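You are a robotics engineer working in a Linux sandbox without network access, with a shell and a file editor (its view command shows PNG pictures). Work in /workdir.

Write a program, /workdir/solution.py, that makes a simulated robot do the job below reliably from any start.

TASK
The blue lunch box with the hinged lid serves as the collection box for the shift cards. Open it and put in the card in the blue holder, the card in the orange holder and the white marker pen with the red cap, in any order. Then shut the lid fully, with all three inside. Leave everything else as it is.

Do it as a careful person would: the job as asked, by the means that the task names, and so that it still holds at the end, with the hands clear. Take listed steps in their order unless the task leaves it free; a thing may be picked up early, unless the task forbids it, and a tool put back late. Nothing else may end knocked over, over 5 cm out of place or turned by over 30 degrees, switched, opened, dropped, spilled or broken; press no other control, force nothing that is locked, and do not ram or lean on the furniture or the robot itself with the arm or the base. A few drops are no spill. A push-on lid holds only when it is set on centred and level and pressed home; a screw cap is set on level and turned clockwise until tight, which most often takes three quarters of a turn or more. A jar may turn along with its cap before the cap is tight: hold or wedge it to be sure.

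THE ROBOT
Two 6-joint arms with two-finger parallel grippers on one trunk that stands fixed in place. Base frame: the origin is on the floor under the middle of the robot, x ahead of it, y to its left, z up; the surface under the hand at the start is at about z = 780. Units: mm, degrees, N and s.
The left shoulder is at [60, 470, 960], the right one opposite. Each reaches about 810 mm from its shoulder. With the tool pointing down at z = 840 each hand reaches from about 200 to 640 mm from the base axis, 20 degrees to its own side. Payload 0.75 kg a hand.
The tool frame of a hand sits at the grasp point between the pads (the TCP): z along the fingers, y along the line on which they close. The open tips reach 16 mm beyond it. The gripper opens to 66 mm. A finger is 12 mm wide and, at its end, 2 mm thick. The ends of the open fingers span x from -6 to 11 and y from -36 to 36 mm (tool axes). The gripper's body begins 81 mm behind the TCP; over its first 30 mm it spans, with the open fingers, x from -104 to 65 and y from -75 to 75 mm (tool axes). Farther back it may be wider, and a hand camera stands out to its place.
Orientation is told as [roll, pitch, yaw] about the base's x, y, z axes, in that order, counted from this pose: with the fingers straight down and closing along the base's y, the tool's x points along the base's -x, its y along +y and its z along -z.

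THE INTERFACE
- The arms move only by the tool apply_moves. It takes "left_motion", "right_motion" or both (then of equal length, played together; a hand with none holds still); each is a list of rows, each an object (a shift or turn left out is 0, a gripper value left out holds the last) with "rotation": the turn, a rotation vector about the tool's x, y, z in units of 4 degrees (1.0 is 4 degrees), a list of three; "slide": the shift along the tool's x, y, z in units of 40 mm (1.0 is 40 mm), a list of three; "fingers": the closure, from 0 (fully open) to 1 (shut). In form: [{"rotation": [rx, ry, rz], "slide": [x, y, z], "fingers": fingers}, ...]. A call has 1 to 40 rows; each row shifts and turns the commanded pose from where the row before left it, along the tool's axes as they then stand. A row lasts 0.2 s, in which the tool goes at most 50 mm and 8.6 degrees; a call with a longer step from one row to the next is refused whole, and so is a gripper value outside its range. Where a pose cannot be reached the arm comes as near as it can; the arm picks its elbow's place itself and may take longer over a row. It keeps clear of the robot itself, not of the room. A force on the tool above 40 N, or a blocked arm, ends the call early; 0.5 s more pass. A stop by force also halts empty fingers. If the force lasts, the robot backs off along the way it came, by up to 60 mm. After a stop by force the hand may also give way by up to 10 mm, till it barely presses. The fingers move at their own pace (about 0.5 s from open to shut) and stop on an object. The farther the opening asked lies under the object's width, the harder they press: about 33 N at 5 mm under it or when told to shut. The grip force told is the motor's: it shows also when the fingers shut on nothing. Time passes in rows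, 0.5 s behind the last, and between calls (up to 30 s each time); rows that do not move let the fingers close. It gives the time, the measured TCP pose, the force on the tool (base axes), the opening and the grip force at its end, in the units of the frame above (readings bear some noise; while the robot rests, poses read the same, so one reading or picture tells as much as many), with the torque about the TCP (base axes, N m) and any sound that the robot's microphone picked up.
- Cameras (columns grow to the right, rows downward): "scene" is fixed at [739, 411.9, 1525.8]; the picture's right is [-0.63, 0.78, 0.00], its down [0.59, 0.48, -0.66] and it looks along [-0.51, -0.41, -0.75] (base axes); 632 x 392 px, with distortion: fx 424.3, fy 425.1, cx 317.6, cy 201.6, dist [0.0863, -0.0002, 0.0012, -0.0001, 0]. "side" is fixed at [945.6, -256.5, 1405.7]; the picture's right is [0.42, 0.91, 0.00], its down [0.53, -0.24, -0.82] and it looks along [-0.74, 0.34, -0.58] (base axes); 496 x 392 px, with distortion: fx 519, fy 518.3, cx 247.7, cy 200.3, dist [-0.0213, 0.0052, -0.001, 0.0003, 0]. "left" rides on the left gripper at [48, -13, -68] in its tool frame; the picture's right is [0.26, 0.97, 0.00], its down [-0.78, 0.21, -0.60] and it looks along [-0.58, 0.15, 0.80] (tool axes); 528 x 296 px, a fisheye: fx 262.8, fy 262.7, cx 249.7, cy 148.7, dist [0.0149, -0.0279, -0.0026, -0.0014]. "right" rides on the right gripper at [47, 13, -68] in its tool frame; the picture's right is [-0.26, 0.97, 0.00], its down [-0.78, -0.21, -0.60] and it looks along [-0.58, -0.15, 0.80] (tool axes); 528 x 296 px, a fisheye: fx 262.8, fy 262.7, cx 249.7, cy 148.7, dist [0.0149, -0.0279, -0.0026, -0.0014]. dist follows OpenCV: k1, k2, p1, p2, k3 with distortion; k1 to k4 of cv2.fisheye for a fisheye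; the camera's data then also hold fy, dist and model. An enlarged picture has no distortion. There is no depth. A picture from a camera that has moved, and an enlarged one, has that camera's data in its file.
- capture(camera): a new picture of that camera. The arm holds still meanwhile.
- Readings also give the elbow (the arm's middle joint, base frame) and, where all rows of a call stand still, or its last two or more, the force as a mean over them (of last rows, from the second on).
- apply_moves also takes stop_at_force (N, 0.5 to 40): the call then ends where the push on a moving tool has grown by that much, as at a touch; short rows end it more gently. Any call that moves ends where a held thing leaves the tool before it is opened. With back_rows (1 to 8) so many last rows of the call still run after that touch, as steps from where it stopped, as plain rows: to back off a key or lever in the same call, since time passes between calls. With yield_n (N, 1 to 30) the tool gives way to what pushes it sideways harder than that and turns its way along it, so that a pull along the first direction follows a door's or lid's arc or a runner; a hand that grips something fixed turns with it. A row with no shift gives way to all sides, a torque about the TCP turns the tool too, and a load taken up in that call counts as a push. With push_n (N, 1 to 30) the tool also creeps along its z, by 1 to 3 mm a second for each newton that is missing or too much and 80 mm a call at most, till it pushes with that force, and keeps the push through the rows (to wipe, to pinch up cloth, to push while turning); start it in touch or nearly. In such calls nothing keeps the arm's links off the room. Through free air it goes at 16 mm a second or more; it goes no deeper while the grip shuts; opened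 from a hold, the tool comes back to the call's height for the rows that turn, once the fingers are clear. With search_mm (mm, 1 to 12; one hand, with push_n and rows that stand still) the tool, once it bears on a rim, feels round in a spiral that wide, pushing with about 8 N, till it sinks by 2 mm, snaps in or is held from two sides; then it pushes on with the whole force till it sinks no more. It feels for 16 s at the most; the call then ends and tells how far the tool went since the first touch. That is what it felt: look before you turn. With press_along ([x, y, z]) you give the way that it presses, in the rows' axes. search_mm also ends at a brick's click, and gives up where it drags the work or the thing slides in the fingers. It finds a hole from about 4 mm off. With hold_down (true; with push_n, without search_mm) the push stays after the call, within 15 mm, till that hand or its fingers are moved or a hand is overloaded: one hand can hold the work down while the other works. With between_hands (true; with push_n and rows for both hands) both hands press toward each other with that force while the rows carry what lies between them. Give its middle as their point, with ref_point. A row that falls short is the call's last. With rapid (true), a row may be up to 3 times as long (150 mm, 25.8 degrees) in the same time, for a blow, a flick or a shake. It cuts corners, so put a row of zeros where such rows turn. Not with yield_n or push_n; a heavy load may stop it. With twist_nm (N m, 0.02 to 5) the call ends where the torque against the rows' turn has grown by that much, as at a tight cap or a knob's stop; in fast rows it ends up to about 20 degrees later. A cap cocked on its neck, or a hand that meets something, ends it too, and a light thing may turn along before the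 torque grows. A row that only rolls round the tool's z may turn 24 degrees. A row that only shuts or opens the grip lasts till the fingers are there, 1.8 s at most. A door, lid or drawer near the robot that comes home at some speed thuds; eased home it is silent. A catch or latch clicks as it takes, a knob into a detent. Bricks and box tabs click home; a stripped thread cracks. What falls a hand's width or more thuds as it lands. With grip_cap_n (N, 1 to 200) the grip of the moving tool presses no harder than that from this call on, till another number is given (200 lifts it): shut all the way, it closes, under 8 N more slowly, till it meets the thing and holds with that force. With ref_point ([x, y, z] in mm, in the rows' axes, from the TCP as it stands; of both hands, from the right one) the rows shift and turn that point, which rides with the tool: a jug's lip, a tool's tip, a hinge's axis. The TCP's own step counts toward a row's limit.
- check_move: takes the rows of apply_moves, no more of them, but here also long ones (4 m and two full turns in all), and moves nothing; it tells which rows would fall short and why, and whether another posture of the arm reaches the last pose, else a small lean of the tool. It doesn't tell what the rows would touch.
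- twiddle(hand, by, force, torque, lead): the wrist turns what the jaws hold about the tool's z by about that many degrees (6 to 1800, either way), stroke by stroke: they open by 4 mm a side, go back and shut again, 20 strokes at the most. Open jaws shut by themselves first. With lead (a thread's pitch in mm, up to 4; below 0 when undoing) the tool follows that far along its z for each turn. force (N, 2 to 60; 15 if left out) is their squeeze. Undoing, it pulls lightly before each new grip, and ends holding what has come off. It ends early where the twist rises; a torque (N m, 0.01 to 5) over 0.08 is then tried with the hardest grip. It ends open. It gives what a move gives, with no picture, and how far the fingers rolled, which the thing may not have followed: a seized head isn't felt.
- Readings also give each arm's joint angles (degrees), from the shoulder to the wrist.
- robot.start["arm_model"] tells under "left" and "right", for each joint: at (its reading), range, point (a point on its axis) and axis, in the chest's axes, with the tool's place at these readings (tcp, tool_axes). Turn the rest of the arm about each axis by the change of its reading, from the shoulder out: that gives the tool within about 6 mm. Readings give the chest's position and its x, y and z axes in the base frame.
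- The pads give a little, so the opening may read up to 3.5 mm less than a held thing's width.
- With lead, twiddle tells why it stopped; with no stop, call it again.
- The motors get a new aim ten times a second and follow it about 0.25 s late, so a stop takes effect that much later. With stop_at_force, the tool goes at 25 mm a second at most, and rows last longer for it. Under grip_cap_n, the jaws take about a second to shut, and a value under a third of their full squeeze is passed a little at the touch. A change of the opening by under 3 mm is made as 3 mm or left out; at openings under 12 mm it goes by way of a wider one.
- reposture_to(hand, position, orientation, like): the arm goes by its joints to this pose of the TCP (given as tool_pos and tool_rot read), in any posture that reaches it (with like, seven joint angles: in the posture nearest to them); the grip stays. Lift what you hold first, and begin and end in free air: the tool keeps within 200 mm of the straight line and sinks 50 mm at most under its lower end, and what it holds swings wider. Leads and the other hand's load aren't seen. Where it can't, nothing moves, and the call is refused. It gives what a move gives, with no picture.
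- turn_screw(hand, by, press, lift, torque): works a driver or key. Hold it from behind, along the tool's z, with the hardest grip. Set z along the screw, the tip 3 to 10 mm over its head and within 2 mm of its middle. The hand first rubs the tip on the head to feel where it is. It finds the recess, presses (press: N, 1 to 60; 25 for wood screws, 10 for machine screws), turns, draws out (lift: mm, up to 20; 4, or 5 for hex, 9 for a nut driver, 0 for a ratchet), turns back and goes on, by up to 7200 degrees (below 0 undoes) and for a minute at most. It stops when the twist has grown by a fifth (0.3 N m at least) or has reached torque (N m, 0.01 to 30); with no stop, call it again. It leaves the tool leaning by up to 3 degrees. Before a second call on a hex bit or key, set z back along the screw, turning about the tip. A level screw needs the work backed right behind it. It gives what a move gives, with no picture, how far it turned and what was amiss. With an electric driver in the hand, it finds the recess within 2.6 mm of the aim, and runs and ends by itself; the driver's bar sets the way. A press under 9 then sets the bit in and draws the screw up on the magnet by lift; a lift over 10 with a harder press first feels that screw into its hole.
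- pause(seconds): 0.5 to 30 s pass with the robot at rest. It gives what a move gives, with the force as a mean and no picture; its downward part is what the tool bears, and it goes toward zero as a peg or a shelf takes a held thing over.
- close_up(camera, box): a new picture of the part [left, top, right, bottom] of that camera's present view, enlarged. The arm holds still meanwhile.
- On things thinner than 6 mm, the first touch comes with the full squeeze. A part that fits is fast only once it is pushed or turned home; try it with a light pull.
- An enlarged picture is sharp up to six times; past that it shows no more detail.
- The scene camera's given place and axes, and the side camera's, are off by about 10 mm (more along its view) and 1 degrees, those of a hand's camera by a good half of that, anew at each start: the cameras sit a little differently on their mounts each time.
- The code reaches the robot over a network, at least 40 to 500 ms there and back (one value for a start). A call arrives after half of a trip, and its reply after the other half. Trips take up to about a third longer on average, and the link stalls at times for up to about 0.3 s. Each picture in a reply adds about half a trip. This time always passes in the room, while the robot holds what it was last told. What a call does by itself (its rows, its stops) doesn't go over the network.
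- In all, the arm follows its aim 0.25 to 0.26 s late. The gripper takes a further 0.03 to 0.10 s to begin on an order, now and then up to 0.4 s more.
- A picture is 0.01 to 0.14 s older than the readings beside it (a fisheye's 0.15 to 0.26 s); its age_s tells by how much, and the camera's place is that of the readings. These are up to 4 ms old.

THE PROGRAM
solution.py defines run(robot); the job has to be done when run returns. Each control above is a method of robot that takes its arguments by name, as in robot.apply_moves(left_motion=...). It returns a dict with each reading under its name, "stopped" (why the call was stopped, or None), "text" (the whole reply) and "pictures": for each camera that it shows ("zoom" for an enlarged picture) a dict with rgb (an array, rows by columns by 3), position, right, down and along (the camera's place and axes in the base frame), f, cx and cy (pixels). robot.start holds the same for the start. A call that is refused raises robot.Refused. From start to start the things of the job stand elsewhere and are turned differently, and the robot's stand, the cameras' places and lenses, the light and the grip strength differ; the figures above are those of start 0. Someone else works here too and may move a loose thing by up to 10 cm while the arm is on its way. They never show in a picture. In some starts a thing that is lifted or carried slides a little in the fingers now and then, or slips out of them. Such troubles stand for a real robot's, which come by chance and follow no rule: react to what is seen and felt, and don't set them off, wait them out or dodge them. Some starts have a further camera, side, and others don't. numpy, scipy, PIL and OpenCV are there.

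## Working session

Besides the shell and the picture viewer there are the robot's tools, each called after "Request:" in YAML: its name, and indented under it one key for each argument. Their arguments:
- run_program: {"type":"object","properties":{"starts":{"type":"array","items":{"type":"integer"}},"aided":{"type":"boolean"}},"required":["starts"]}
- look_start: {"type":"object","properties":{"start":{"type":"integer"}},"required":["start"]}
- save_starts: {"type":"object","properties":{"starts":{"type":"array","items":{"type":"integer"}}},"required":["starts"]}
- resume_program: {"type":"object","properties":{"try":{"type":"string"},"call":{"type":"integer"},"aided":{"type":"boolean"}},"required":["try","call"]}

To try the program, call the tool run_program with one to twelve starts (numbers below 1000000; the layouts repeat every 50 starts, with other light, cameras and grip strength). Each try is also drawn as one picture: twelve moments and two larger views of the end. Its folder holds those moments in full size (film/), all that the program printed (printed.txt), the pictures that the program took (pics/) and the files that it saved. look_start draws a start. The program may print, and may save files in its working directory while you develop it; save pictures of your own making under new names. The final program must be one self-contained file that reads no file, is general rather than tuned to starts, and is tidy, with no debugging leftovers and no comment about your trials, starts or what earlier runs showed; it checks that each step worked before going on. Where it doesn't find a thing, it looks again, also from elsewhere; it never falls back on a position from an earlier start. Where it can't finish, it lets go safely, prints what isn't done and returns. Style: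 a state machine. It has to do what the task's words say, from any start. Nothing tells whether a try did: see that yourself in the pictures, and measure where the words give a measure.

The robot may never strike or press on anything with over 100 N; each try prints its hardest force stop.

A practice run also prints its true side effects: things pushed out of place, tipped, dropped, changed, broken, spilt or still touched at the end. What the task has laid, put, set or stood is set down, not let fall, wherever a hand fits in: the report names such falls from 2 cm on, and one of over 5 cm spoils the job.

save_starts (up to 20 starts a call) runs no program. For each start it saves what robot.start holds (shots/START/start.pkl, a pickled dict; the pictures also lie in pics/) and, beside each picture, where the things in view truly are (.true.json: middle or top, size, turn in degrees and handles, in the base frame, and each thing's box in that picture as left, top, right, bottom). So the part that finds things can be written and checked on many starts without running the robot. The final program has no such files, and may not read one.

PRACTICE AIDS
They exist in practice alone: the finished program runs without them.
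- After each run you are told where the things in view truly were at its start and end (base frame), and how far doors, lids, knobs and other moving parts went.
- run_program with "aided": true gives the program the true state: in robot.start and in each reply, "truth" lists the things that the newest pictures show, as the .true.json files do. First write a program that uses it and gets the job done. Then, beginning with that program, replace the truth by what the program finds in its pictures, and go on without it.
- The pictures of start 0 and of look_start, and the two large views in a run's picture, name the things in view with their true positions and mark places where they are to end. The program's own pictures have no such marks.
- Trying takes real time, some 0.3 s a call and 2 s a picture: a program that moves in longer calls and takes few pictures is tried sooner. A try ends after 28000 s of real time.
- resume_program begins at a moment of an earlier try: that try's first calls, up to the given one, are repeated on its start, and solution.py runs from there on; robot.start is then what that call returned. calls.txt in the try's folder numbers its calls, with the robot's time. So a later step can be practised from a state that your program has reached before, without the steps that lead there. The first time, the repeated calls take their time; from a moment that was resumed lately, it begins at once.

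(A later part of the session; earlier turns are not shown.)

Request:
run_program:
  starts: [3,6,20,7,8,9]
  aided: true

```text
start 3: the program crashed; ended at 153 s after 52 calls; force stops 1, the hardest at 40 N; side effects: shift card is still touched; picture: runs/022_start3/film.png
truly, at the start (base frame, mm): second lunch box lid middle [490.0, -33.0, 847.0], turned to -0.0 degrees (shut 0.0, open 105.0); shift card holder middle [391.0, 239.0, 783.0], turned -7.0 degrees; shift card holder middle [371.0, -177.0, 783.0], turned -95.0 degrees; marker pen middle [334.0, 74.0, 789.0], turned 47.0 degrees; steel hob knob middle [349.0, -292.0, 792.0], turned 176.0 degrees; steel hob knob middle [401.0, -291.0, 792.0], turned -180.0 degrees; lunch box middle [493.0, -33.0, 801.0], turned -92.0 degrees; steel hob knob middle [448.0, -292.0, 792.0], turned -177.0 degrees; height gauge plunger middle [650.0, -210.0, 1004.0], slid to -0.0 (shut 0.0, open 60.0); height gauge set key middle [650.0, -181.0, 977.0], slid to -0.0 (shut 0.0, open 5.0); 20 mm gauge block middle [515.0, -250.0, 790.0], turned -176.0 degrees
truly, at the end (base frame, mm): second lunch box lid middle [616.0, -37.0, 890.0], turned to 105.0 degrees (shut 0.0, open 105.0); shift card holder middle [398.0, 113.0, 835.0], turned -32.0 degrees; lunch box top [505.0, -31.0, 784.0], turned -93.0 degrees; shift card holder middle [371.0, -177.0, 783.0], turned -95.0 degrees; marker pen middle [334.0, 74.0, 789.0], turned 47.0 degrees; lunch box middle [505.0, -31.0, 801.0], turned -93.0 degrees; main bench right drawer middle [570.0, 164.0, 666.0], slid to 0.0 (shut 0.0, open 320.0); drilled valve casting middle [649.0, -38.0, 792.0], turned -180.0 degrees; steel hob knob middle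 [349.0, -292.0, 792.0], turned 176.0 degrees; steel hob knob middle [401.0, -291.0, 792.0], turned -180.0 degrees; drilled valve casting middle [724.0, -39.0, 792.0], turned -180.0 degrees; 20 mm gauge block middle [515.0, -250.0, 790.0], turned -176.0 degrees; steel hob knob middle [448.0, -292.0, 792.0], turned -177.0 degrees; height gauge set key middle [650.0, -181.0, 977.0], slid to -0.0 (shut 0.0, open 5.0); height gauge plunger middle [650.0, -210.0, 1004.0], slid to -0.0 (shut 0.0, open 60.0)
truly, parts that move: second lunch box lid turns from 0 (shut) to 105 (open) degrees: -0 at the start, -0 to 105 on the way, 105 at the end; height gauge plunger slides from 0 (shut) to 60 (open) mm: -0 at the start, -0 to -0 on the way, -0 at the end; height gauge set key slides from 0 (shut) to 5 (open) mm: -0 at the start, -0 to -0 on the way, -0 at the end; main bench right drawer slides from 0 (shut) to 320 (open) mm: 0 at the start, 0 to 0 on the way, 0 at the end
Setback in pick: the left arm stopped: stopped in row 1 (left hand): the force on the tool passed its limit at 40 N (the readings are from after the stop); the commanded pose is now the measured one
Traceback (most recent call last):
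  File "solution.py", line 1949, in run
    j = Job(Spy(robot)); j.run(); pickle.dump(DUMP, open('dump.pkl', 'wb')); print({k: v for k, v in j.counts.items() if k not in ('survey', 'choose', 'find_box', 'finish')}, '%.0fs' % (time.time() - T0))
                         ~~~~~^^
  File "solution.py", line 1353, in run
    state = state()
  File "solution.py", line 1939, in new
    try: r = old(j)
             ~~~^^^
  File "solution.py", line 1780, in stow
    if self.box_has_moved():
       ~~~~~~~~~~~~~~~~~~^^
  File "solution.py", line 1886, in new
    r = old(*a, **k); after(r, *a, **k); return r
                      ~~~~~^^^^^^^^^^^^
  File "solution.py", line 1922, in after_moved
    t = min(ts, key=lambda t: norm(t[:2] - c[:2])); note = ('true-believed', np.array([t[0], t[1], t[3] + TABLE]) - c, 'underside', t[3] - SIZE[name][2] / 2, 'pick lift %.1f box lift %.1f' % (j.pick_lift, arm.lift), 'box off', terr('box', j.scene.box + j.error_at_box[2]))
                                                                                                                                                                                                ^^^^^^^^^^^
AttributeError: 'Job' object has no attribute 'pick_lift'

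start 6: the program ran to its end; ended at 431 s after 160 calls; force stops 0; side effects: none; picture: runs/022_start6/film.png
truly, at the start (base frame, mm): second lunch box lid middle [368.0, 66.0, 847.0], turned to -0.0 degrees (shut 0.0, open 105.0); shift card holder middle [374.0, 258.0, 783.0], turned -30.0 degrees; shift card holder middle [253.0, -185.0, 783.0], turned -137.0 degrees; marker pen middle [219.0, -52.0, 789.0], turned 83.0 degrees; lunch box middle [371.0, 66.0, 801.0], turned -93.0 degrees; height gauge set key middle [600.0, -181.0, 977.0], slid to -0.0 (shut 0.0, open 5.0); steel hob knob middle [299.0, -292.0, 792.0], turned 176.0 degrees; height gauge plunger middle [600.0, -210.0, 1004.0], slid to -0.0 (shut 0.0, open 60.0); steel hob knob middle [351.0, -291.0, 792.0], turned -180.0 degrees; drilled valve casting middle [499.0, -38.0, 792.0], turned 180.0 degrees; steel hob knob middle [398.0, -292.0, 792.0], turned -177.0 degrees; 20 mm gauge block middle [465.0, -250.0, 790.0], turned -176.0 degrees; drilled valve casting middle [574.0, -39.0, 792.0], turned 180.0 degrees; main bench right drawer middle [520.0, 164.0, 666.0], slid to 0.0 (shut 0.0, open 320.0)
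truly, at the end (base frame, mm): second lunch box lid middle [377.0, 63.0, 847.0], turned to -0.0 degrees (shut 0.0, open 105.0); shift card holder middle [381.0, 89.0, 787.0], turned -3.0 degrees; lunch box top [380.0, 63.0, 784.0], turned -92.0 degrees; shift card holder middle [381.0, 57.0, 792.0], turned 28.0 degrees; marker pen middle [365.0, 23.0, 799.0], turned -52.0 degrees; steel hob knob middle [299.0, -292.0, 792.0], turned 176.0 degrees; steel hob knob middle [351.0, -291.0, 792.0], turned -180.0 degrees; steel hob knob middle [398.0, -292.0, 792.0], turned -177.0 degrees; lunch box middle [380.0, 63.0, 801.0], turned -92.0 degrees; 20 mm gauge block middle [465.0, -250.0, 790.0], turned -176.0 degrees; cotton rag middle [437.0, -452.0, 781.0], its own corners [[571.0, -364.0, 781.0], [314.0, -359.0, 782.0], [307.0, -531.0, 781.0], [563.0, -536.0, 781.0]], 100% lying open; height gauge plunger middle [600.0, -210.0, 1004.0], slid to -0.0 (shut 0.0, open 60.0); height gauge set key middle [600.0, -181.0, 977.0], slid to -0.0 (shut 0.0, open 5.0)
truly, parts that move: second lunch box lid turns from 0 (shut) to 105 (open) degrees: -0 at the start, -0 to 105 on the way, -0 at the end; height gauge set key slides from 0 (shut) to 5 (open) mm: -0 at the start, -0 to -0 on the way, -0 at the end; height gauge plunger slides from 0 (shut) to 60 (open) mm: -0 at the start, -0 to -0 on the way, -0 at the end; main bench right drawer slides from 0 (shut) to 320 (open) mm: 0 at the start, 0 to 0 on the way, 0 at the end
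Setback in pick: the blue card is not in the fingers
Done: both cards and the pen are in the shut box.
{'open_lid': 1, 'aim': 4, 'pick': 4, 'recover': 1, 'stow': 3, 'shut_lid': 1} 428s

start 20: the program ran to its end; ended at 584 s after 226 calls; force stops 0; side effects: none; picture: runs/022_start20/film.png
truly, at the start (base frame, mm): second lunch box lid middle [440.0, 59.0, 847.0], turned to -0.0 degrees (shut 0.0, open 105.0); shift card holder middle [676.0, 215.0, 783.0], turned 92.0 degrees; shift card holder middle [528.0, -91.0, 783.0], turned -11.0 degrees; marker pen middle [343.0, -96.0, 789.0], turned -42.0 degrees; lunch box middle [440.0, 57.0, 801.0], turned 170.0 degrees; height gauge set key middle [600.0, -181.0, 977.0], slid to -0.0 (shut 0.0, open 5.0); height gauge plunger middle [600.0, -210.0, 1004.0], slid to -0.0 (shut 0.0, open 60.0); steel hob knob middle [299.0, -292.0, 792.0], turned 176.0 degrees; steel hob knob middle [351.0, -291.0, 792.0], turned -180.0 degrees; steel hob knob middle [398.0, -292.0, 792.0], turned -177.0 degrees; 20 mm gauge block middle [465.0, -250.0, 790.0], turned -176.0 degrees
truly, at the end (base frame, mm): second lunch box lid middle [444.0, 51.0, 847.0], turned to -0.0 degrees (shut 0.0, open 105.0); shift card holder middle [472.0, 47.0, 787.0], turned 78.0 degrees; lunch box top [443.0, 49.0, 784.0], turned 170.0 degrees; shift card holder middle [430.0, 52.0, 791.0], turned -101.0 degrees; marker pen middle [420.0, 59.0, 801.0], turned 21.0 degrees; steel hob knob middle [299.0, -292.0, 792.0], turned 176.0 degrees; steel hob knob middle [351.0, -291.0, 792.0], turned -180.0 degrees; steel hob knob middle [398.0, -292.0, 792.0], turned -177.0 degrees; 20 mm gauge block middle [465.0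, -250.0, 790.0], turned -176.0 degrees; cotton rag middle [437.0, -452.0, 781.0], its own corners [[571.0, -364.0, 781.0], [314.0, -359.0, 782.0], [307.0, -531.0, 781.0], [563.0, -536.0, 781.0]], 100% lying open; height gauge plunger middle [600.0, -210.0, 1004.0], slid to -0.0 (shut 0.0, open 60.0); lunch box middle [443.0, 49.0, 801.0], turned 170.0 degrees; height gauge set key middle [600.0, -181.0, 977.0], slid to -0.0 (shut 0.0, open 5.0)
truly, parts that move: second lunch box lid turns from 0 (shut) to 105 (open) degrees: -0 at the start, -0 to 105 on the way, -0 at the end; height gauge set key slides from 0 (shut) to 5 (open) mm: -0 at the start, -0 to -0 on the way, -0 at the end; height gauge plunger slides from 0 (shut) to 60 (open) mm: -0 at the start, -0 to -0 on the way, -0 at the end; main bench right drawer slides from 0 (shut) to 320 (open) mm: 0 at the start, 0 to 0 on the way, 0 at the end
Done: both cards and the pen are in the shut box.
{'drag': 2, ('moved', 'blue card'): 1, 'pick': 5, 'set_down': 2, ('moved', 'pen'): 1, ('moved', 'orange card'): 2, 'open_lid': 1, 'aim': 3, 'stow': 3, 'shut_lid': 1} 675s

start 7: the program ran to its end; ended at 539 s after 196 calls; force stops 0; side effects: lunch box tipped; lunch box was pushed out of place; picture: runs/022_start7/film.png
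truly, at the start (base frame, mm): second lunch box lid middle [392.0, 10.0, 847.0], turned to -0.0 degrees (shut 0.0, open 105.0); shift card holder middle [251.0, 148.0, 783.0], turned -21.0 degrees; shift card holder middle [388.0, -174.0, 783.0], turned -36.0 degrees; marker pen middle [274.0, -65.0, 789.0], turned -70.0 degrees; height gauge plunger middle [600.0, -210.0, 1004.0], slid to -0.0 (shut 0.0, open 60.0); height gauge set key middle [600.0, -181.0, 977.0], slid to -0.0 (shut 0.0, open 5.0); steel hob knob middle [299.0, -292.0, 792.0], turned 176.0 degrees; steel hob knob middle [351.0, -291.0, 792.0], turned -180.0 degrees; steel hob knob middle [398.0, -292.0, 792.0], turned -177.0 degrees; lunch box middle [395.0, 10.0, 801.0], turned -90.0 degrees; 20 mm gauge block middle [465.0, -250.0, 790.0], turned -176.0 degrees; drilled valve casting middle [512.0, -38.0, 792.0], turned 180.0 degrees; drilled valve casting middle [587.0, -39.0, 792.0], turned 180.0 degrees; cotton rag middle [437.0, -452.0, 781.0], its own corners [[571.0, -364.0, 781.0], [314.0, -359.0, 782.0], [307.0, -531.0, 781.0], [563.0, -536.0, 781.0]], 100% lying open
truly, at the end (base frame, mm): second lunch box lid middle [399.0, 11.0, 816.0], turned to 105.0 degrees (shut 0.0, open 105.0); shift card holder middle [265.0, -33.0, 819.0], turned 28.0 degrees; lunch box top [263.0, -61.0, 830.0], turned -62.0 degrees; shift card holder middle [298.0, -97.0, 819.0], turned 28.0 degrees; marker pen middle [303.0, -34.0, 800.0], turned -62.0 degrees; steel hob knob middle [299.0, -292.0, 792.0], turned 176.0 degrees; lunch box middle [275.0, -55.0, 842.0], turned -62.0 degrees; steel hob knob middle [351.0, -291.0, 792.0], turned -180.0 degrees; steel hob knob middle [398.0, -292.0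, 792.0], turned -177.0 degrees; 20 mm gauge block middle [465.0, -250.0, 790.0], turned -176.0 degrees; cotton rag middle [437.0, -452.0, 781.0], its own corners [[571.0, -364.0, 781.0], [314.0, -359.0, 782.0], [307.0, -531.0, 781.0], [563.0, -536.0, 781.0]], 100% lying open; height gauge plunger middle [600.0, -210.0, 1004.0], slid to -0.0 (shut 0.0, open 60.0); height gauge set key middle [600.0, -181.0, 977.0], slid to -0.0 (shut 0.0, open 5.0)
truly, parts that move: second lunch box lid turns from 0 (shut) to 105 (open) degrees: -0 at the start, -0 to 105 on the way, 105 at the end; height gauge plunger slides from 0 (shut) to 60 (open) mm: -0 at the start, -0 to -0 on the way, -0 at the end; height gauge set key slides from 0 (shut) to 5 (open) mm: -0 at the start, -0 to -0 on the way, -0 at the end
Setback in press_lid: the box is not where it was
Setback in press_lid: the box is not where it was
Setback in drag: the box is not where it was
Done: both cards and the pen are in the shut box.
{'open_lid': 1, 'aim': 3, 'pick': 3, 'stow': 3, 'shut_lid': 1, 'press_lid': 3, 'recover': 3, 'drag': 2, ('moved', 'box'): 1} 567s

start 8: the program ran to its end; ended at 580 s after 197 calls; force stops 0; side effects: none; picture: runs/022_start8/film.png
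truly, at the start (base frame, mm): second lunch box lid middle [480.0, 13.0, 847.0], turned to -0.0 degrees (shut 0.0, open 105.0); shift card holder middle [412.0, 149.0, 783.0], turned -135.0 degrees; shift card holder middle [477.0, -180.0, 783.0], turned 146.0 degrees; marker pen middle [295.0, -96.0, 789.0], turned 147.0 degrees; lunch box middle [480.0, 16.0, 801.0], turned -1.0 degrees; steel hob knob middle [349.0, -342.0, 792.0], turned 176.0 degrees; steel hob knob middle [401.0, -341.0, 792.0], turned -180.0 degrees; height gauge plunger middle [650.0, -260.0, 1004.0], slid to -0.0 (shut 0.0, open 60.0); height gauge set key middle [650.0, -231.0, 977.0], slid to -0.0 (shut 0.0, open 5.0); steel hob knob middle [448.0, -342.0, 792.0], turned -177.0 degrees; 20 mm gauge block middle [515.0, -300.0, 790.0], turned -176.0 degrees
truly, at the end (base frame, mm): second lunch box lid middle [481.0, 25.0, 847.0], turned to -0.0 degrees (shut 0.0, open 105.0); shift card holder middle [456.0, 33.0, 787.0], turned -106.0 degrees; lunch box top [481.0, 27.0, 784.0], turned -1.0 degrees; shift card holder middle [455.0, 40.0, 793.0], turned -152.0 degrees; marker pen middle [456.0, -1.0, 803.0], turned -178.0 degrees; steel hob knob middle [349.0, -342.0, 792.0], turned 176.0 degrees; steel hob knob middle [401.0, -341.0, 792.0], turned -180.0 degrees; steel hob knob middle [448.0, -342.0, 792.0], turned -177.0 degrees; 20 mm gauge block middle [515.0, -300.0, 790.0], turned -176.0 degrees
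truly, parts that move: second lunch box lid turns from 0 (shut) to 105 (open) degrees: -0 at the start, -0 to 105 on the way, -0 at the end; height gauge plunger slides from 0 (shut) to 60 (open) mm: -0 at the start, -0 to -0 on the way, -0 at the end; height gauge set key slides from 0 (shut) to 5 (open) mm: -0 at the start, -0 to -0 on the way, -0 at the end; main bench right drawer slides from 0 (shut) to 320 (open) mm: 0 at the start, 0 to 0 on the way, 0 at the end
Setback in pick: the blue card is not where it was
Setback in pick: the right arm stopped: stopped in row 8 (right hand): the held thing left the tool; the commanded pose is now the measured one
Done: both cards and the pen are in the shut box.
{'pick': 5, 'recover': 2, 'open_lid': 1, 'drag': 1, ('moved', 'blue card'): 1, 'aim': 4, 'stow': 3, 'shut_lid': 1} 514s

start 9: the program ran to its end; ended at 446 s after 167 calls; force stops 0; side effects: none; picture: runs/022_start9/film.png
truly, at the start (base frame, mm): second lunch box lid middle [507.0, -90.0, 847.0], turned to -0.0 degrees (shut 0.0, open 105.0); shift card holder middle [551.0, 119.0, 783.0], turned 11.0 degrees; shift card holder middle [466.0, -230.0, 783.0], turned 180.0 degrees; marker pen middle [325.0, 61.0, 789.0], turned 169.0 degrees; height gauge plunger middle [600.0, -260.0, 1004.0], slid to -0.0 (shut 0.0, open 60.0); height gauge set key middle [600.0, -231.0, 977.0], slid to -0.0 (shut 0.0, open 5.0); steel hob knob middle [299.0, -342.0, 792.0], turned 176.0 degrees; steel hob knob middle [351.0, -341.0, 792.0], turned -180.0 degrees; steel hob knob middle [398.0, -342.0, 792.0], turned -177.0 degrees; 20 mm gauge block middle [465.0, -300.0, 790.0], turned -176.0 degrees; lunch box middle [508.0, -87.0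, 801.0], turned -19.0 degrees
truly, at the end (base frame, mm): second lunch box lid middle [513.0, -84.0, 847.0], turned to -0.0 degrees (shut 0.0, open 105.0); shift card holder middle [489.0, -79.0, 787.0], turned -110.0 degrees; shift card holder middle [471.0, -74.0, 793.0], turned 160.0 degrees; marker pen middle [498.0, -63.0, 805.0], turned -171.0 degrees; steel hob knob middle [299.0, -342.0, 792.0], turned 176.0 degrees; steel hob knob middle [351.0, -341.0, 792.0], turned -180.0 degrees; steel hob knob middle [398.0, -342.0, 792.0], turned -177.0 degrees; 20 mm gauge block middle [465.0, -300.0, 790.0], turned -176.0 degrees; height gauge plunger middle [600.0, -260.0, 1004.0], slid to -0.0 (shut 0.0, open 60.0); height gauge set key middle [600.0, -231.0, 977.0], slid to -0.0 (shut 0.0, open 5.0)
truly, parts that move: second lunch box lid turns from 0 (shut) to 105 (open) degrees: -0 at the start, -0 to 105 on the way, -0 at the end; height gauge plunger slides from 0 (shut) to 60 (open) mm: -0 at the start, -0 to -0 on the way, -0 at the end; height gauge set key slides from 0 (shut) to 5 (open) mm: -0 at the start, -0 to -0 on the way, -0 at the end; main bench right drawer slides from 0 (shut) to 320 (open) mm: 0 at the start, 0 to 0 on the way, 0 at the end
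Done: both cards and the pen are in the shut box.
{'pick': 4, 'set_down': 1, ('moved', 'blue card'): 1, 'open_lid': 1, 'aim': 3, 'stow': 3, 'shut_lid': 1} 432s
```

```bash
cd /workdir; wc -l src/*.py dev/debug.py; cat dev/show.sh dev/build.sh; cat src/p7_job.py
```

```text
  126 src/p1_geometry.py
  169 src/p2_vision.py
  239 src/p3_shapes.py
  156 src/p4_room.py
  419 src/p5_plans.py
  185 src/p6_arm.py
  553 src/p7_job.py
  102 dev/debug.py
 1949 total
#!/bin/bash
grep -v "find F\|lookout\|plan_lid\|choose\|survey$\|gauge\|     front\|grip 0.0" /workdir/runs/$1/log.txt | sed -E 's/ +/ /g; s/\[ /[/g' | cut -c1-${2:-170}
#!/bin/bash
cd /workdir; if [ "$1" = final ]; then cat src/p*.py > solution.py; else cat src/p*.py dev/debug.py > solution.py; fi
python3 -c "
import ast;ast.parse(open('solution.py').read())"; python3 -m pyflakes solution.py 2>/dev/null; wc -l solution.py


# ---------------------------------------------------------------- the job

SCAN = cuboid((330, 560), (220, 0, -220), (0,))
LIMITS = {'find_box': 3, 'recover': 14, 'search': 8, 'aim': 16, 'pick': 16, 'stow': 16, 'drag': 12, 'open_lid': 7, 'shut_lid': 6, 'press_lid': 5}


def shift_between(old, new):
    return (new - old) * [1, 1, 0]


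def nearest_turn(place, reference, period):
    """The same place of a symmetric thing, with the yaw that is nearest to a reference's."""
    return np.array([place[0], place[1], reference[2] + wrap(place[2] - reference[2], period)])


def align(view, fit, place):
    """Moves a view so that the thing fitted in it comes to stand at a given place."""
    view.move(fit.tilt, view.pivot, fit.lift * Z)
    view.move(turn(2, wrap(place[2] - fit.place[2], 180)), fit.place * [1, 1, 0], shift_between(fit.place, place))


def mean_place(fits, reference, period):
    places = [nearest_turn(fit.place, reference, period) for fit in fits]
    return np.average(places, axis=0, weights=[fit.support ** 2 + 0.01 for fit in fits])


class Job:
    """The state machine: each state is a method that does one step and returns the next state.

    find_box -> survey -> (search) -> choose -> drag | open_lid | pick | shut_lid | press_lid | finish
    pick -> set_down | stow. Every step leads back to survey, which checks what it did, and
    every setback leads to recover.
    """

    def __init__(self, robot):
        self.robot, self.scene = robot, Scene()
        self.arms = {hand: Arm(robot, hand) for hand in HANDS}
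        self.cameras = {}
        self.overview = None
        self.home = self.berth = self.plan = self.error_at_box = None
        self.front = 0.0
        self.box_touched, self.latched = False, True
        self.ruled_out = {name: [] for name in ITEMS}
        self.lost, self.given_up = {}, set()
        self.counts = Counter()

    def run(self):
        state = self.find_box
        while state is not None:
            name = state.__name__
            self.counts[name] += 1
            if self.counts[name] > LIMITS.get(name, np.inf):
                print(f'Giving up: too many tries at {name}.')
                state = self.finish
                continue
            try:
                state = state()
            except (Setback, self.robot.Refused) as setback:
                print(f'Setback in {name}: {setback}')
                state = self.recover

    # ------------------------------------------------------------ moving and looking

    def go(self, arm, position, axes):
        arm.route(plan_route(self.scene, arm, position, axes))

    def park(self, but=None):
        for hand, arm in self.arms.items():
            if hand != but and norm(arm.position - PARK[hand]) > 25:
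                if self.scene.box is None:
                    arm.line(PARK[hand], DOWN, step=25)
                else:
                    self.go(arm, PARK[hand], DOWN)
                arm.grip(OPEN_WIDTH)

    def take_arm(self, hand):
        self.park(but=hand)
        return self.arms[hand]

    def capture(self, camera):
        return View(self.robot.capture(camera=camera)['pictures'][camera])

    def aligned_views(self):
        """New pictures from the fixed cameras, with the cameras' corrected places."""
        views = [self.capture(camera) for camera in self.cameras]
        for view, known in zip(views, self.cameras.values()):
            view.position, view.axes, view.doubt = known.position, known.axes, (0.05, 0.5)
        return views

    def look_from(self, lookout):
        if lookout.cost >= HOPELESS:
            raise Setback('there is no place from which to look')
        arm = self.take_arm(lookout.hand)
        self.go(arm, lookout.position, lookout.axes)
        return arm.look()

    def lookout_over(self, points):
        """Where one of the hand cameras can see these points from high up."""
        turns = [turn(2, yaw) @ turn(1, tilt) @ DOWN for tilt in (0, -25, 25) for yaw in (0, -45, 45, -90, 90, -135, 135)]
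        above = points.mean(0) * [1, 1, 0] + [-50, 0, TABLE]
        return cheapest(plan_look(self.scene, arm, points, above, turns, (180, 220), 0.9) for arm in self.arms.values())

    def find_item(self, view, name, centre, radius, yaws=None):
        """A thing's Fit, or None; a card that has left the fingers may also lie face down."""
        fits = [find(view, ITEMS[name], centre, radius, yaws)]
        if name in self.lost and name in BACKS:
            near = (centre, radius) if radius < BENCH_RADIUS else (self.lost[name], 160)
            back = find(view, BACKS[name], *near, yaws)
            fits.append(back if back is not None and back.score * back.support > 0.35 else None)
        return max((fit for fit in fits if fit is not None), key=lambda fit: fit.score * fit.support, default=None)

    def sight_item(self, arm, name, position, axes, heights):
        """Measures a loose thing, and the hand's own error, from near a work pose; returns the view."""
        scene, place = self.scene, self.scene.loose[name]
        view = self.look_from(plan_look(scene, arm, item_points(name, place)[0], position, axes, heights, 0.95))
        view.hide(scene.box_shape().parts(scene.box))
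        fit = self.find_item(view, name, place, 35, place[2] + np.arange(-18, 19, 6))
        if fit is None or fit.support < 0.3:
            self.ruled_out[name].append(scene.loose.pop(name))
            raise Setback(f'the {name} is not where it was')
        arm.correct(view, fit.tilt, fit.lift)
        scene.loose[name] = fit.place
        return view

    def sight_box(self, arm, position, axes, heights):
        """Measures the box, and the hand's own error, from near a work pose; returns a Fit, or None if it is poor."""
        scene = self.scene
        turns = [axes] + [axes @ turn(axis, angle) for axis in (0, 1) for angle in (-20, 20)]
        rim = on_table(scene.box, rounded_ring(76, 112, 30, BOX_RIM))
        view = self.look_from(plan_look(scene, arm, rim, position, turns, heights, 0.8))
        fit = Fit(view, scene.box_shape(), scene.box, slack=26, doubt=(12, 12, 5))
        if fit.support < 0.45 or norm(shift_between(scene.box, fit.place)) > 30 or abs(fit.place[2] - scene.box[2]) > 9:
            return None
        self.adopt(arm, view, fit)
        return fit

    def adopt(self, arm, view, fit):
        """Corrects a hand by its Fit of the box, whose yaw the fixed cameras know better."""
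        yaw = turn(2, wrap(self.scene.box[2] - fit.place[2], 180))
        arm.correct(view, yaw @ fit.tilt, fit.lift)
        fit.place = (view.pivot + yaw @ (fit.place * [1, 1, 0] - view.pivot)) * [1, 1, 0] + self.scene.box * Z

    def play(self, stroke, place, bearing=0.0):
        """Plays a stroke on its thing, which stands at this place; with a bearing, it first feels for its top."""
        arm = self.arms[stroke.hand]
        positions = on_table(place, in_place(stroke.place, stroke.positions))
        axes = turn(2, place[2] - stroke.place[2]) @ stroke.axes
        arm.grip(stroke.width)
        self.go(arm, positions[0], axes[0])
        arm.settle(positions[1], axes[1])
        self.box_touched |= stroke.name == 'box'
        if bearing:
            arm.touch_down(positions[2] + bearing * Z, axes[2], bearing)
        arm.line(positions[2:-1], axes[2:-1], step=5, touching=True)
        reached = arm.position - positions[-2]
        arm.line(positions[-1], axes[-1], step=6, touching=True)
        return reached

    def approach(self, stroke):
        """Sights the box from near the start of a stroke on it."""
        if stroke.cost >= HOPELESS:
            raise Setback('the box is out of reach')
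        fit = self.sight_box(self.arms[stroke.hand], stroke.positions[1], stroke.axes[1], (40, 70, 100, 130))
        if fit is None:
            raise Setback('the box is not where it was')
        return fit

    # ------------------------------------------------------------ states that look

    def find_box(self):
        """Finds the box and its front, and aligns the fixed cameras by it."""
        scene = self.scene
        self.park()
        views = {camera: self.capture(camera) for camera in self.robot.start['pictures'] if camera not in HANDS}
        fits = {camera: fit for camera, view in views.items() if (fit := find(view, SHUT_BOX, BENCH, 400))}
        if not fits:
            for hand, arm in self.arms.items():
                fit = find(arm.look(), SHUT_BOX, BENCH, 400)
                if fit is not None:
                    fits[hand], views[hand] = fit, fit.view
        if not fits:
            raise Setback('no camera shows the box')
        scene.box = mean_place(fits.values(), next(iter(fits.values())).place, 180)
        self.front = sum(self.front_by_zoom(camera, fit) for camera, fit in fits.items() if camera not in HANDS)
        for camera, fit in fits.items():
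            align(views[camera], fit, scene.box)
            views[camera].hide(SHUT_BOX.parts(scene.box))
        self.cameras = {camera: views[camera] for camera in fits if camera not in HANDS}
        scene.gauge = find_gauge([views[camera] for camera in fits])[1]

        lookout = self.lookout_over(on_table(scene.box, rounded_ring(95, 130, 30, BOX_RIM)))
        self.overview = self.look_from(lookout)
        fit = find(self.overview, SHUT_BOX, scene.box, 150, scene.box[2] + np.arange(-15, 16, 15))
        if fit is None or fit.support < 0.45:
            raise Setback('the hand camera does not show the box')
        self.front += front_evidence(fit)
        self.adopt(self.arms[lookout.hand], self.overview, fit)
        shift = shift_between(scene.box, fit.place)
        for view in self.cameras.values():
            view.move(np.eye(3), view.pivot, shift)
        scene.box, scene.gauge = scene.box + shift, scene.gauge + shift
        self.home = scene.box
        self.weigh_front(0)
        return self.survey

    def front_by_zoom(self, camera, fit):
        pixels = fit.view.project(fit.as_seen(fit.x, cuboid((-95, 95), (-130, 130), (0, BOX_TOP))))
        window = np.clip([np.nanmin(pixels, 0), np.nanmax(pixels, 0)], 0, fit.view.rgb.shape[1::-1])
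        view = View(self.robot.close_up(camera=camera, box=window.astype(int).ravel().tolist())['pictures']['zoom'])
        return front_evidence(Fit(view, SHUT_BOX, nearest_turn(fit.place, self.scene.box, 180)))

    def weigh_front(self, evidence):
        """Adds evidence on which side the lip is; turns the box's frame round, and tells so, if it is the other."""
        self.front += evidence
        wrong = self.front < 0
        if wrong:
            self.front, self.scene.box, self.berth = -self.front, self.scene.box + 180 * Z, None
        return wrong

    def survey(self):
        """With the hands out of the way, sees how the box, its lid and the loose things stand."""
        scene = self.scene
        self.park()
        views = self.aligned_views()
        if not self.track_box(views):
            views = [self.look_from(self.lookout_over(footprint('box', scene.box)[::7]))]
            if not self.track_box(views):
                raise Setback('no camera shows the box')
        for name in self.wanted():
            if not self.track_item(name, views) and name not in scene.loose:
                self.note_inside(name, views)
        scene.map_bench(views + [self.overview])
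        return self.choose if set(self.wanted()) <= set(scene.loose) else self.search

    def wanted(self):
        return [name for name in ITEMS if name not in self.scene.stowed and name not in self.given_up]

    def track_box(self, views):
        scene = self.scene
        yaws = scene.box[2] + np.arange(-45, 46, 15)
        shut, opened = ([fit for view in views if (fit := find(view, shape, scene.box, 140, yaws))] for shape in (SHUT_BOX, OPEN_BOX))
        if not shut and not opened:
            return False
        scene.lid_open = sum(fit.score * fit.support for fit in opened) > sum(fit.score * fit.support for fit in shut)
        self.note_box(mean_place(opened if scene.lid_open else shut, scene.box, 360 if scene.lid_open else 180))
        self.latched &= not scene.lid_open
        return True

    def box_has_moved(self):
        """Whether the fixed cameras, past the hand, show the box at another place; if so, that place is noted."""
        scene, views = self.scene, self.aligned_views()
        fits = (Fit(view, scene.box_shape(), scene.box, slack=8, doubt=(8, 8, 3)) for view in views)
        if any(fit.support > 0.5 and norm(fit.x[:2]) < 12 for fit in fits):
            return False
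        fits = [find(view, scene.box_shape(), scene.box, 140, scene.box[2] + np.arange(-45, 46, 15)) for view in views]
        fits = [fit for fit in fits if fit is not None and fit.support > 0.4]
        return bool(fits) and self.note_box(mean_place(fits, scene.box, 360))

    def note_box(self, place):
        """Takes over the box's place and tells whether it is a new one."""
        shift = shift_between(self.scene.box, place)
        moved = norm(shift) > 15
        if moved:
            self.berth = None
            if not self.box_touched:
                self.home = self.home + shift
        self.scene.box, self.box_touched = place, False
        return moved

    def track_item(self, name, views):
        """Looks for a thing near its last place or, if it has none, all over the bench."""
        scene, fits = self.scene, []
        for view in map(copy.copy, views):
            view.seen = view.seen.copy()
            view.hide(scene.box_shape().parts(scene.box))
            for other, place in scene.loose.items():
                if other != name:
                    view.hide(ITEMS[other].parts(place))
            centre, radius = (scene.loose[name], 130) if name in scene.loose else (BENCH, BENCH_RADIUS)
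            fit = self.find_item(view, name, centre, radius)
            if fit is not None and sum(norm(shift_between(place, fit.place)) < 25 for place in self.ruled_out[name]) < 2:
                fits.append(fit)
        if fits:
            scene.loose[name] = max(fits, key=lambda fit: fit.score * fit.support).place
        return bool(fits)

    def search(self):
        """Looks with a hand camera for a thing that the fixed cameras don't show."""
        scene = self.scene
        name = next(name for name in self.wanted() if name not in scene.loose)
        areas = [on_table(centre, rounded_ring(110, 130, 60, 0)) for centre in SCAN]
        if scene.lid_open:
            areas.insert(0, on_table(scene.box, cuboid((-45, 0, 45), (-80, -40, 0, 40, 80), (BOX_FLOOR,))))
        for area in areas:
            lookout = self.lookout_over(area)
            if lookout.cost < HOPELESS:
                views = [self.look_from(lookout)]
                if self.track_item(name, views) or self.note_inside(name, views):
                    return self.survey
        self.ruled_out[name].clear()
        self.counts['not found', name] += 1
        if self.counts['not found', name] > 1:
            self.given_up.add(name)
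        return self.survey

    def note_inside(self, name, views):
        """Whether a view shows a thing in the open box; if so, it counts as stowed."""
        scene, shapes = self.scene, [(ITEMS[name], 0.43)]
        if name in self.lost and name in BACKS:
            shapes.append((BACKS_IN_BOX[name], 0.7))
        for view in map(copy.copy, views if scene.lid_open else []):
            view.move(np.eye(3), view.pivot, -(BOX_FLOOR + 3) * Z)
            for shape, least in shapes:
                score, place = search(view, shape, scene.box, 85, surround='anything')
                if score > least and within(scene.box, HALF['box'] - 15, on_table(place, np.zeros(3))):
                    scene.stowed[name] = in_place(scene.box, on_table(place, np.zeros(3)))
                    return True
        return False

    # ------------------------------------------------------------ the state that decides

    def choose(self):
        scene = self.scene
        if not self.wanted():
            if scene.lid_open:
                return self.shut_lid
            if not self.latched:
                return self.press_lid
            if norm(shift_between(scene.box, self.home)) > 28:
                return self.slide_box(self.home)
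            return self.finish
        if scene.lid_open:
            self.berth = scene.box
        elif self.berth is None:
            self.berth = plan_berth(scene)
        plans = [self.plan_item(scene, name) for name in self.wanted()]
        if scene.lid_open:
            self.plan = next((plan for plan in plans if plan.cost < FEASIBLE), cheapest(plans))
            if self.plan.cost > FEASIBLE:
                shut = copy.copy(scene)
                shut.lid_open = False
                if self.plan_item(shut, self.plan.name).cost < self.plan.cost - 2:
                    return self.shut_lid
            if self.plan.cost >= HOPELESS:
                print(f'The {self.plan.name} is out of reach.')
                self.given_up.add(self.plan.name)
                return self.choose
        else:
            moves = [plan for plan in plans if isinstance(plan, Stroke) or not plan.into_box]
            if not moves:
                return self.slide_box(self.berth) if norm(shift_between(scene.box, self.berth)) > 18 else self.open_lid
            self.plan = cheapest(moves)
        if isinstance(self.plan, Stroke):
            return self.drag
        return self.aim if self.plan.into_box else self.pick

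    def plan_item(self, scene, name):
        """Straight into the box if that is easy; else by way of a better spot."""
        loading = scene.loading(self.berth)
        plan = plan_fetch(loading, name)
        if plan.cost > (EASY if self.counts['moved', name] < 3 else 2 * FEASIBLE):
            relay = plan_relay(scene, loading, name)
            if relay.cost + 0.7 < plan.cost:
                plan = relay
            if plan.cost > 2 and HANDLING[name] is CARD:
                drag = plan_card_drag(scene, loading, name)
                if drag.cost + 0.7 < plan.cost:
                    plan = drag
        return plan

    def slide_box(self, place):
        spots = cuboid((0,), (0,), (BOX_TOP,))
        self.plan = plan_fingertips(self.scene, 'box', spots, shift_between(self.scene.box, place), DRAG_DEPTH, 0)
        return self.drag

    # ------------------------------------------------------------ states that act

    def drag(self):
        """Slides a card or the shut box under the fingertips."""
        stroke = self.plan
        if stroke.name == 'box':
            self.play(stroke, self.approach(stroke).place, DRAG_DEPTH)
        else:
            self.sight_item(self.arms[stroke.hand], stroke.name, stroke.positions[1], stroke.axes[1], (40, 70))
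            self.play(stroke, self.scene.loose[stroke.name], DRAG_DEPTH)
        self.counts['moved', stroke.name] += 1
        return self.survey

    def open_lid(self):
        stroke = plan_lid(self.scene, self.scene.box, (Opening, Hooking))
        fit = self.approach(stroke)
        if self.weigh_front(front_evidence(fit)):
            return self.survey
        self.play(stroke, fit.place)
        self.berth = None
        return self.survey

    def aim(self):
        """Measures the open box from where the hand will come, while the hand is still empty."""
        arm = self.arms[self.plan.hand]
        position, axes = grip_pose(self.plan.name, self.plan.spot, BOX_FLOOR, self.plan.grip)
        fit = self.sight_box(arm, position, axes, (80, 110, 140))
        if fit is None and self.box_has_moved():
            return self.survey
        self.error_at_box = arm.twist, arm.lift, 0 if fit is None else fit.place - self.scene.box
        return self.pick

    def pick(self):
        """Measures a thing from close by, twice, and takes it up."""
        scene, name = self.scene, self.plan.name
        arm, handling = self.arms[self.plan.hand], HANDLING[name]
        for heights in ((90, 120), (45, 60)):
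            position, axes = grip_pose(name, self.plan.place, 0, self.plan.grip)
            view = self.sight_item(arm, name, position, axes, heights)
            loading = scene.loading(self.berth)
            if self.plan.into_box:
                plan = plan_fetch(loading, name, [arm.hand], view)
            else:
                plan = plan_relay(scene, loading, name, [arm.hand], view)
            if plan.cost >= HOPELESS:
                raise Setback(f'the {name} is out of reach')
            self.plan = plan
        position, axes = grip_pose(name, self.plan.place, 0, self.plan.grip)
        arm.grip(handling.opening)
        arm.line(position + 40 * Z, axes)
        arm.settle(position + (SIZE[name][2] + 10) * Z, axes)
        early = abs(axes[2, 1]) * (handling.opening - SIZE[name][1]) / 2
        arm.touch_down(position + early * Z, axes, early + handling.press)
        arm.load = (item_points(name, scene.loose.pop(name))[0] - position) @ axes
        arm.grip(0)
        self.check_grip(arm)
        arm.line(position + CARRY_HEIGHT * Z, axes, step=8, touching=True)
        self.check_grip(arm)
        return self.stow if self.plan.into_box else self.set_down

    def holds(self, arm):
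        return arm.load is not None and abs(arm.width - SIZE[self.plan.name][1] + 1) < 5

    def check_grip(self, arm):
        if not self.holds(arm):
            raise Setback(f'the {self.plan.name} is not in the fingers')

    def carry(self, arm, positions, axes, costs=0):
        """Carries the held thing, low and level if possible, to the best of these poses; returns its number."""
        cost, goal, track, turns = plan_transport(self.scene, arm, positions, axes, costs)
        if cost < np.min(costs) + FEASIBLE:
            arm.line(track[::2], turns[::2], step=28)
        else:
            goal = np.argmin(costs)
            self.go(arm, positions[goal], axes[goal])
        self.check_grip(arm)
        return goal

    def lay(self, arm, place, level):
        """Brings the held thing over a place, lowers it onto what lies at that level, lets go and rises again."""
        name = self.plan.name
        position, axes = grip_pose(name, place, level, self.plan.grip)
        above = position * [1, 1, 0] + arm.position * Z
        arm.line([above, above, position + 2 * Z], axes, step=(22, 22, 7), touching=True)
        self.check_grip(arm)
        if arm.position[2] > position[2] + 15:
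            raise Setback(f'the {name} came down on something')
        arm.grip(min(HANDLING[name].opening, SIZE[name][1] + 14))
        arm.load = None
        arm.line(position + 70 * Z, axes, touching=True)
        arm.grip(OPEN_WIDTH)

    def set_down(self):
        name, arm = self.plan.name, self.arms[self.plan.hand]
        positions, axes = grip_poses(name, self.plan.spot, self.plan.grip, CARRY_HEIGHT)
        self.carry(arm, positions[0], axes[0])
        self.lay(arm, self.plan.spot, 0)
        self.scene.loose[name] = self.plan.spot
        self.counts['moved', name] += 1
        return self.survey

    def stow(self):
        """Takes the held thing to the box, close over the rim and down to the floor, and looks whether it is there."""
        scene, name, arm = self.scene, self.plan.name, self.arms[self.plan.hand]
        arm.twist, arm.lift, offset = self.error_at_box
        costs, gates, axes, places, levels = plan_crossings(scene.loading(scene.box + offset), arm, name, self.plan.grip)
        best = self.carry(arm, gates - (CROSSING_HEIGHT - CARRY_HEIGHT) * Z, axes, costs)
        arm.settle(gates[best], axes[best])
        if self.box_has_moved():
            return self.stow
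        self.box_touched = True
        self.lay(arm, places[best], levels[best])
        points = item_points(name, places[best], levels[best])[0]
        self.note_inside(name, [self.look_from(plan_look(scene, arm, points, arm.position, axes[best], (5, 30), 1))])
        return self.survey

    def shut_lid(self):
        stroke = plan_lid(self.scene, self.scene.box, (Shutting,))
        place = self.approach(stroke).place
        self.arms[stroke.hand].clicked = False
        self.play(stroke, place)
        self.latched, self.berth = self.arms[stroke.hand].clicked, None
        return self.survey

    def press_lid(self):
        """Presses the lid home near its lip."""
        spots = cuboid((48, 25), (0, -45, 45), (BOX_TOP,))
        depth = 10 + 3 * self.counts['press_lid']
        stroke = plan_fingertips(self.scene, 'box', spots, np.zeros(3), depth, norm(spots - spots[0]) / 100)
        reached = self.play(stroke, self.approach(stroke).place)
        self.latched = self.arms[stroke.hand].clicked or reached[2] - depth < 3
        return self.survey

    # ------------------------------------------------------------ states that end a step or the job

    def back_off(self, arm):
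        """Draws a hand back from whatever it may touch; an empty hand then opens."""
        arm.read(self.robot.pause(seconds=0.5))
        if not self.holds(arm):
            if arm.load is not None:
                self.lost[self.plan.name] = arm.position
                arm.grip(min(arm.width + 16, OPEN_WIDTH))
            arm.load = None
        rise = TABLE + (110 if arm.load is None else 75) - arm.position[2]
        if rise > 0:
            arm.line(arm.position + rise * unit(Z - arm.axes[:, 2]), touching=True)

    def recover(self):
        for arm in self.arms.values():
            self.back_off(arm)
            if arm.load is not None:
                self.counts['carry', self.counts['pick']] += 1
                if self.counts['carry', self.counts['pick']] > 2:
                    self.plan = self.plan._replace(spot=self.plan.place, into_box=False)
                return self.stow if self.plan.into_box else self.set_down
        return self.find_box if self.home is None else self.survey

    def finish(self):
        """Lays down what a hand still holds, clears the hands and tells what isn't done."""
        try:
            for arm in self.arms.values():
                self.back_off(arm)
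                if arm.load is not None:
                    self.plan = self.plan._replace(spot=self.plan.place)
                    self.set_down()
            self.park()
        except (Setback, self.robot.Refused) as setback:
            print(f'The hands could not be parked: {setback}')
        undone = [f'the {name} is not in the box' for name in ITEMS if name not in self.scene.stowed]
        if not self.latched:
            undone.append('the lid is not shut')
        print('Not done: ' + '; '.join(undone) + '.' if undone else 'Done: both cards and the pen are in the shut box.')


def run(robot):
    Job(robot).run()
```

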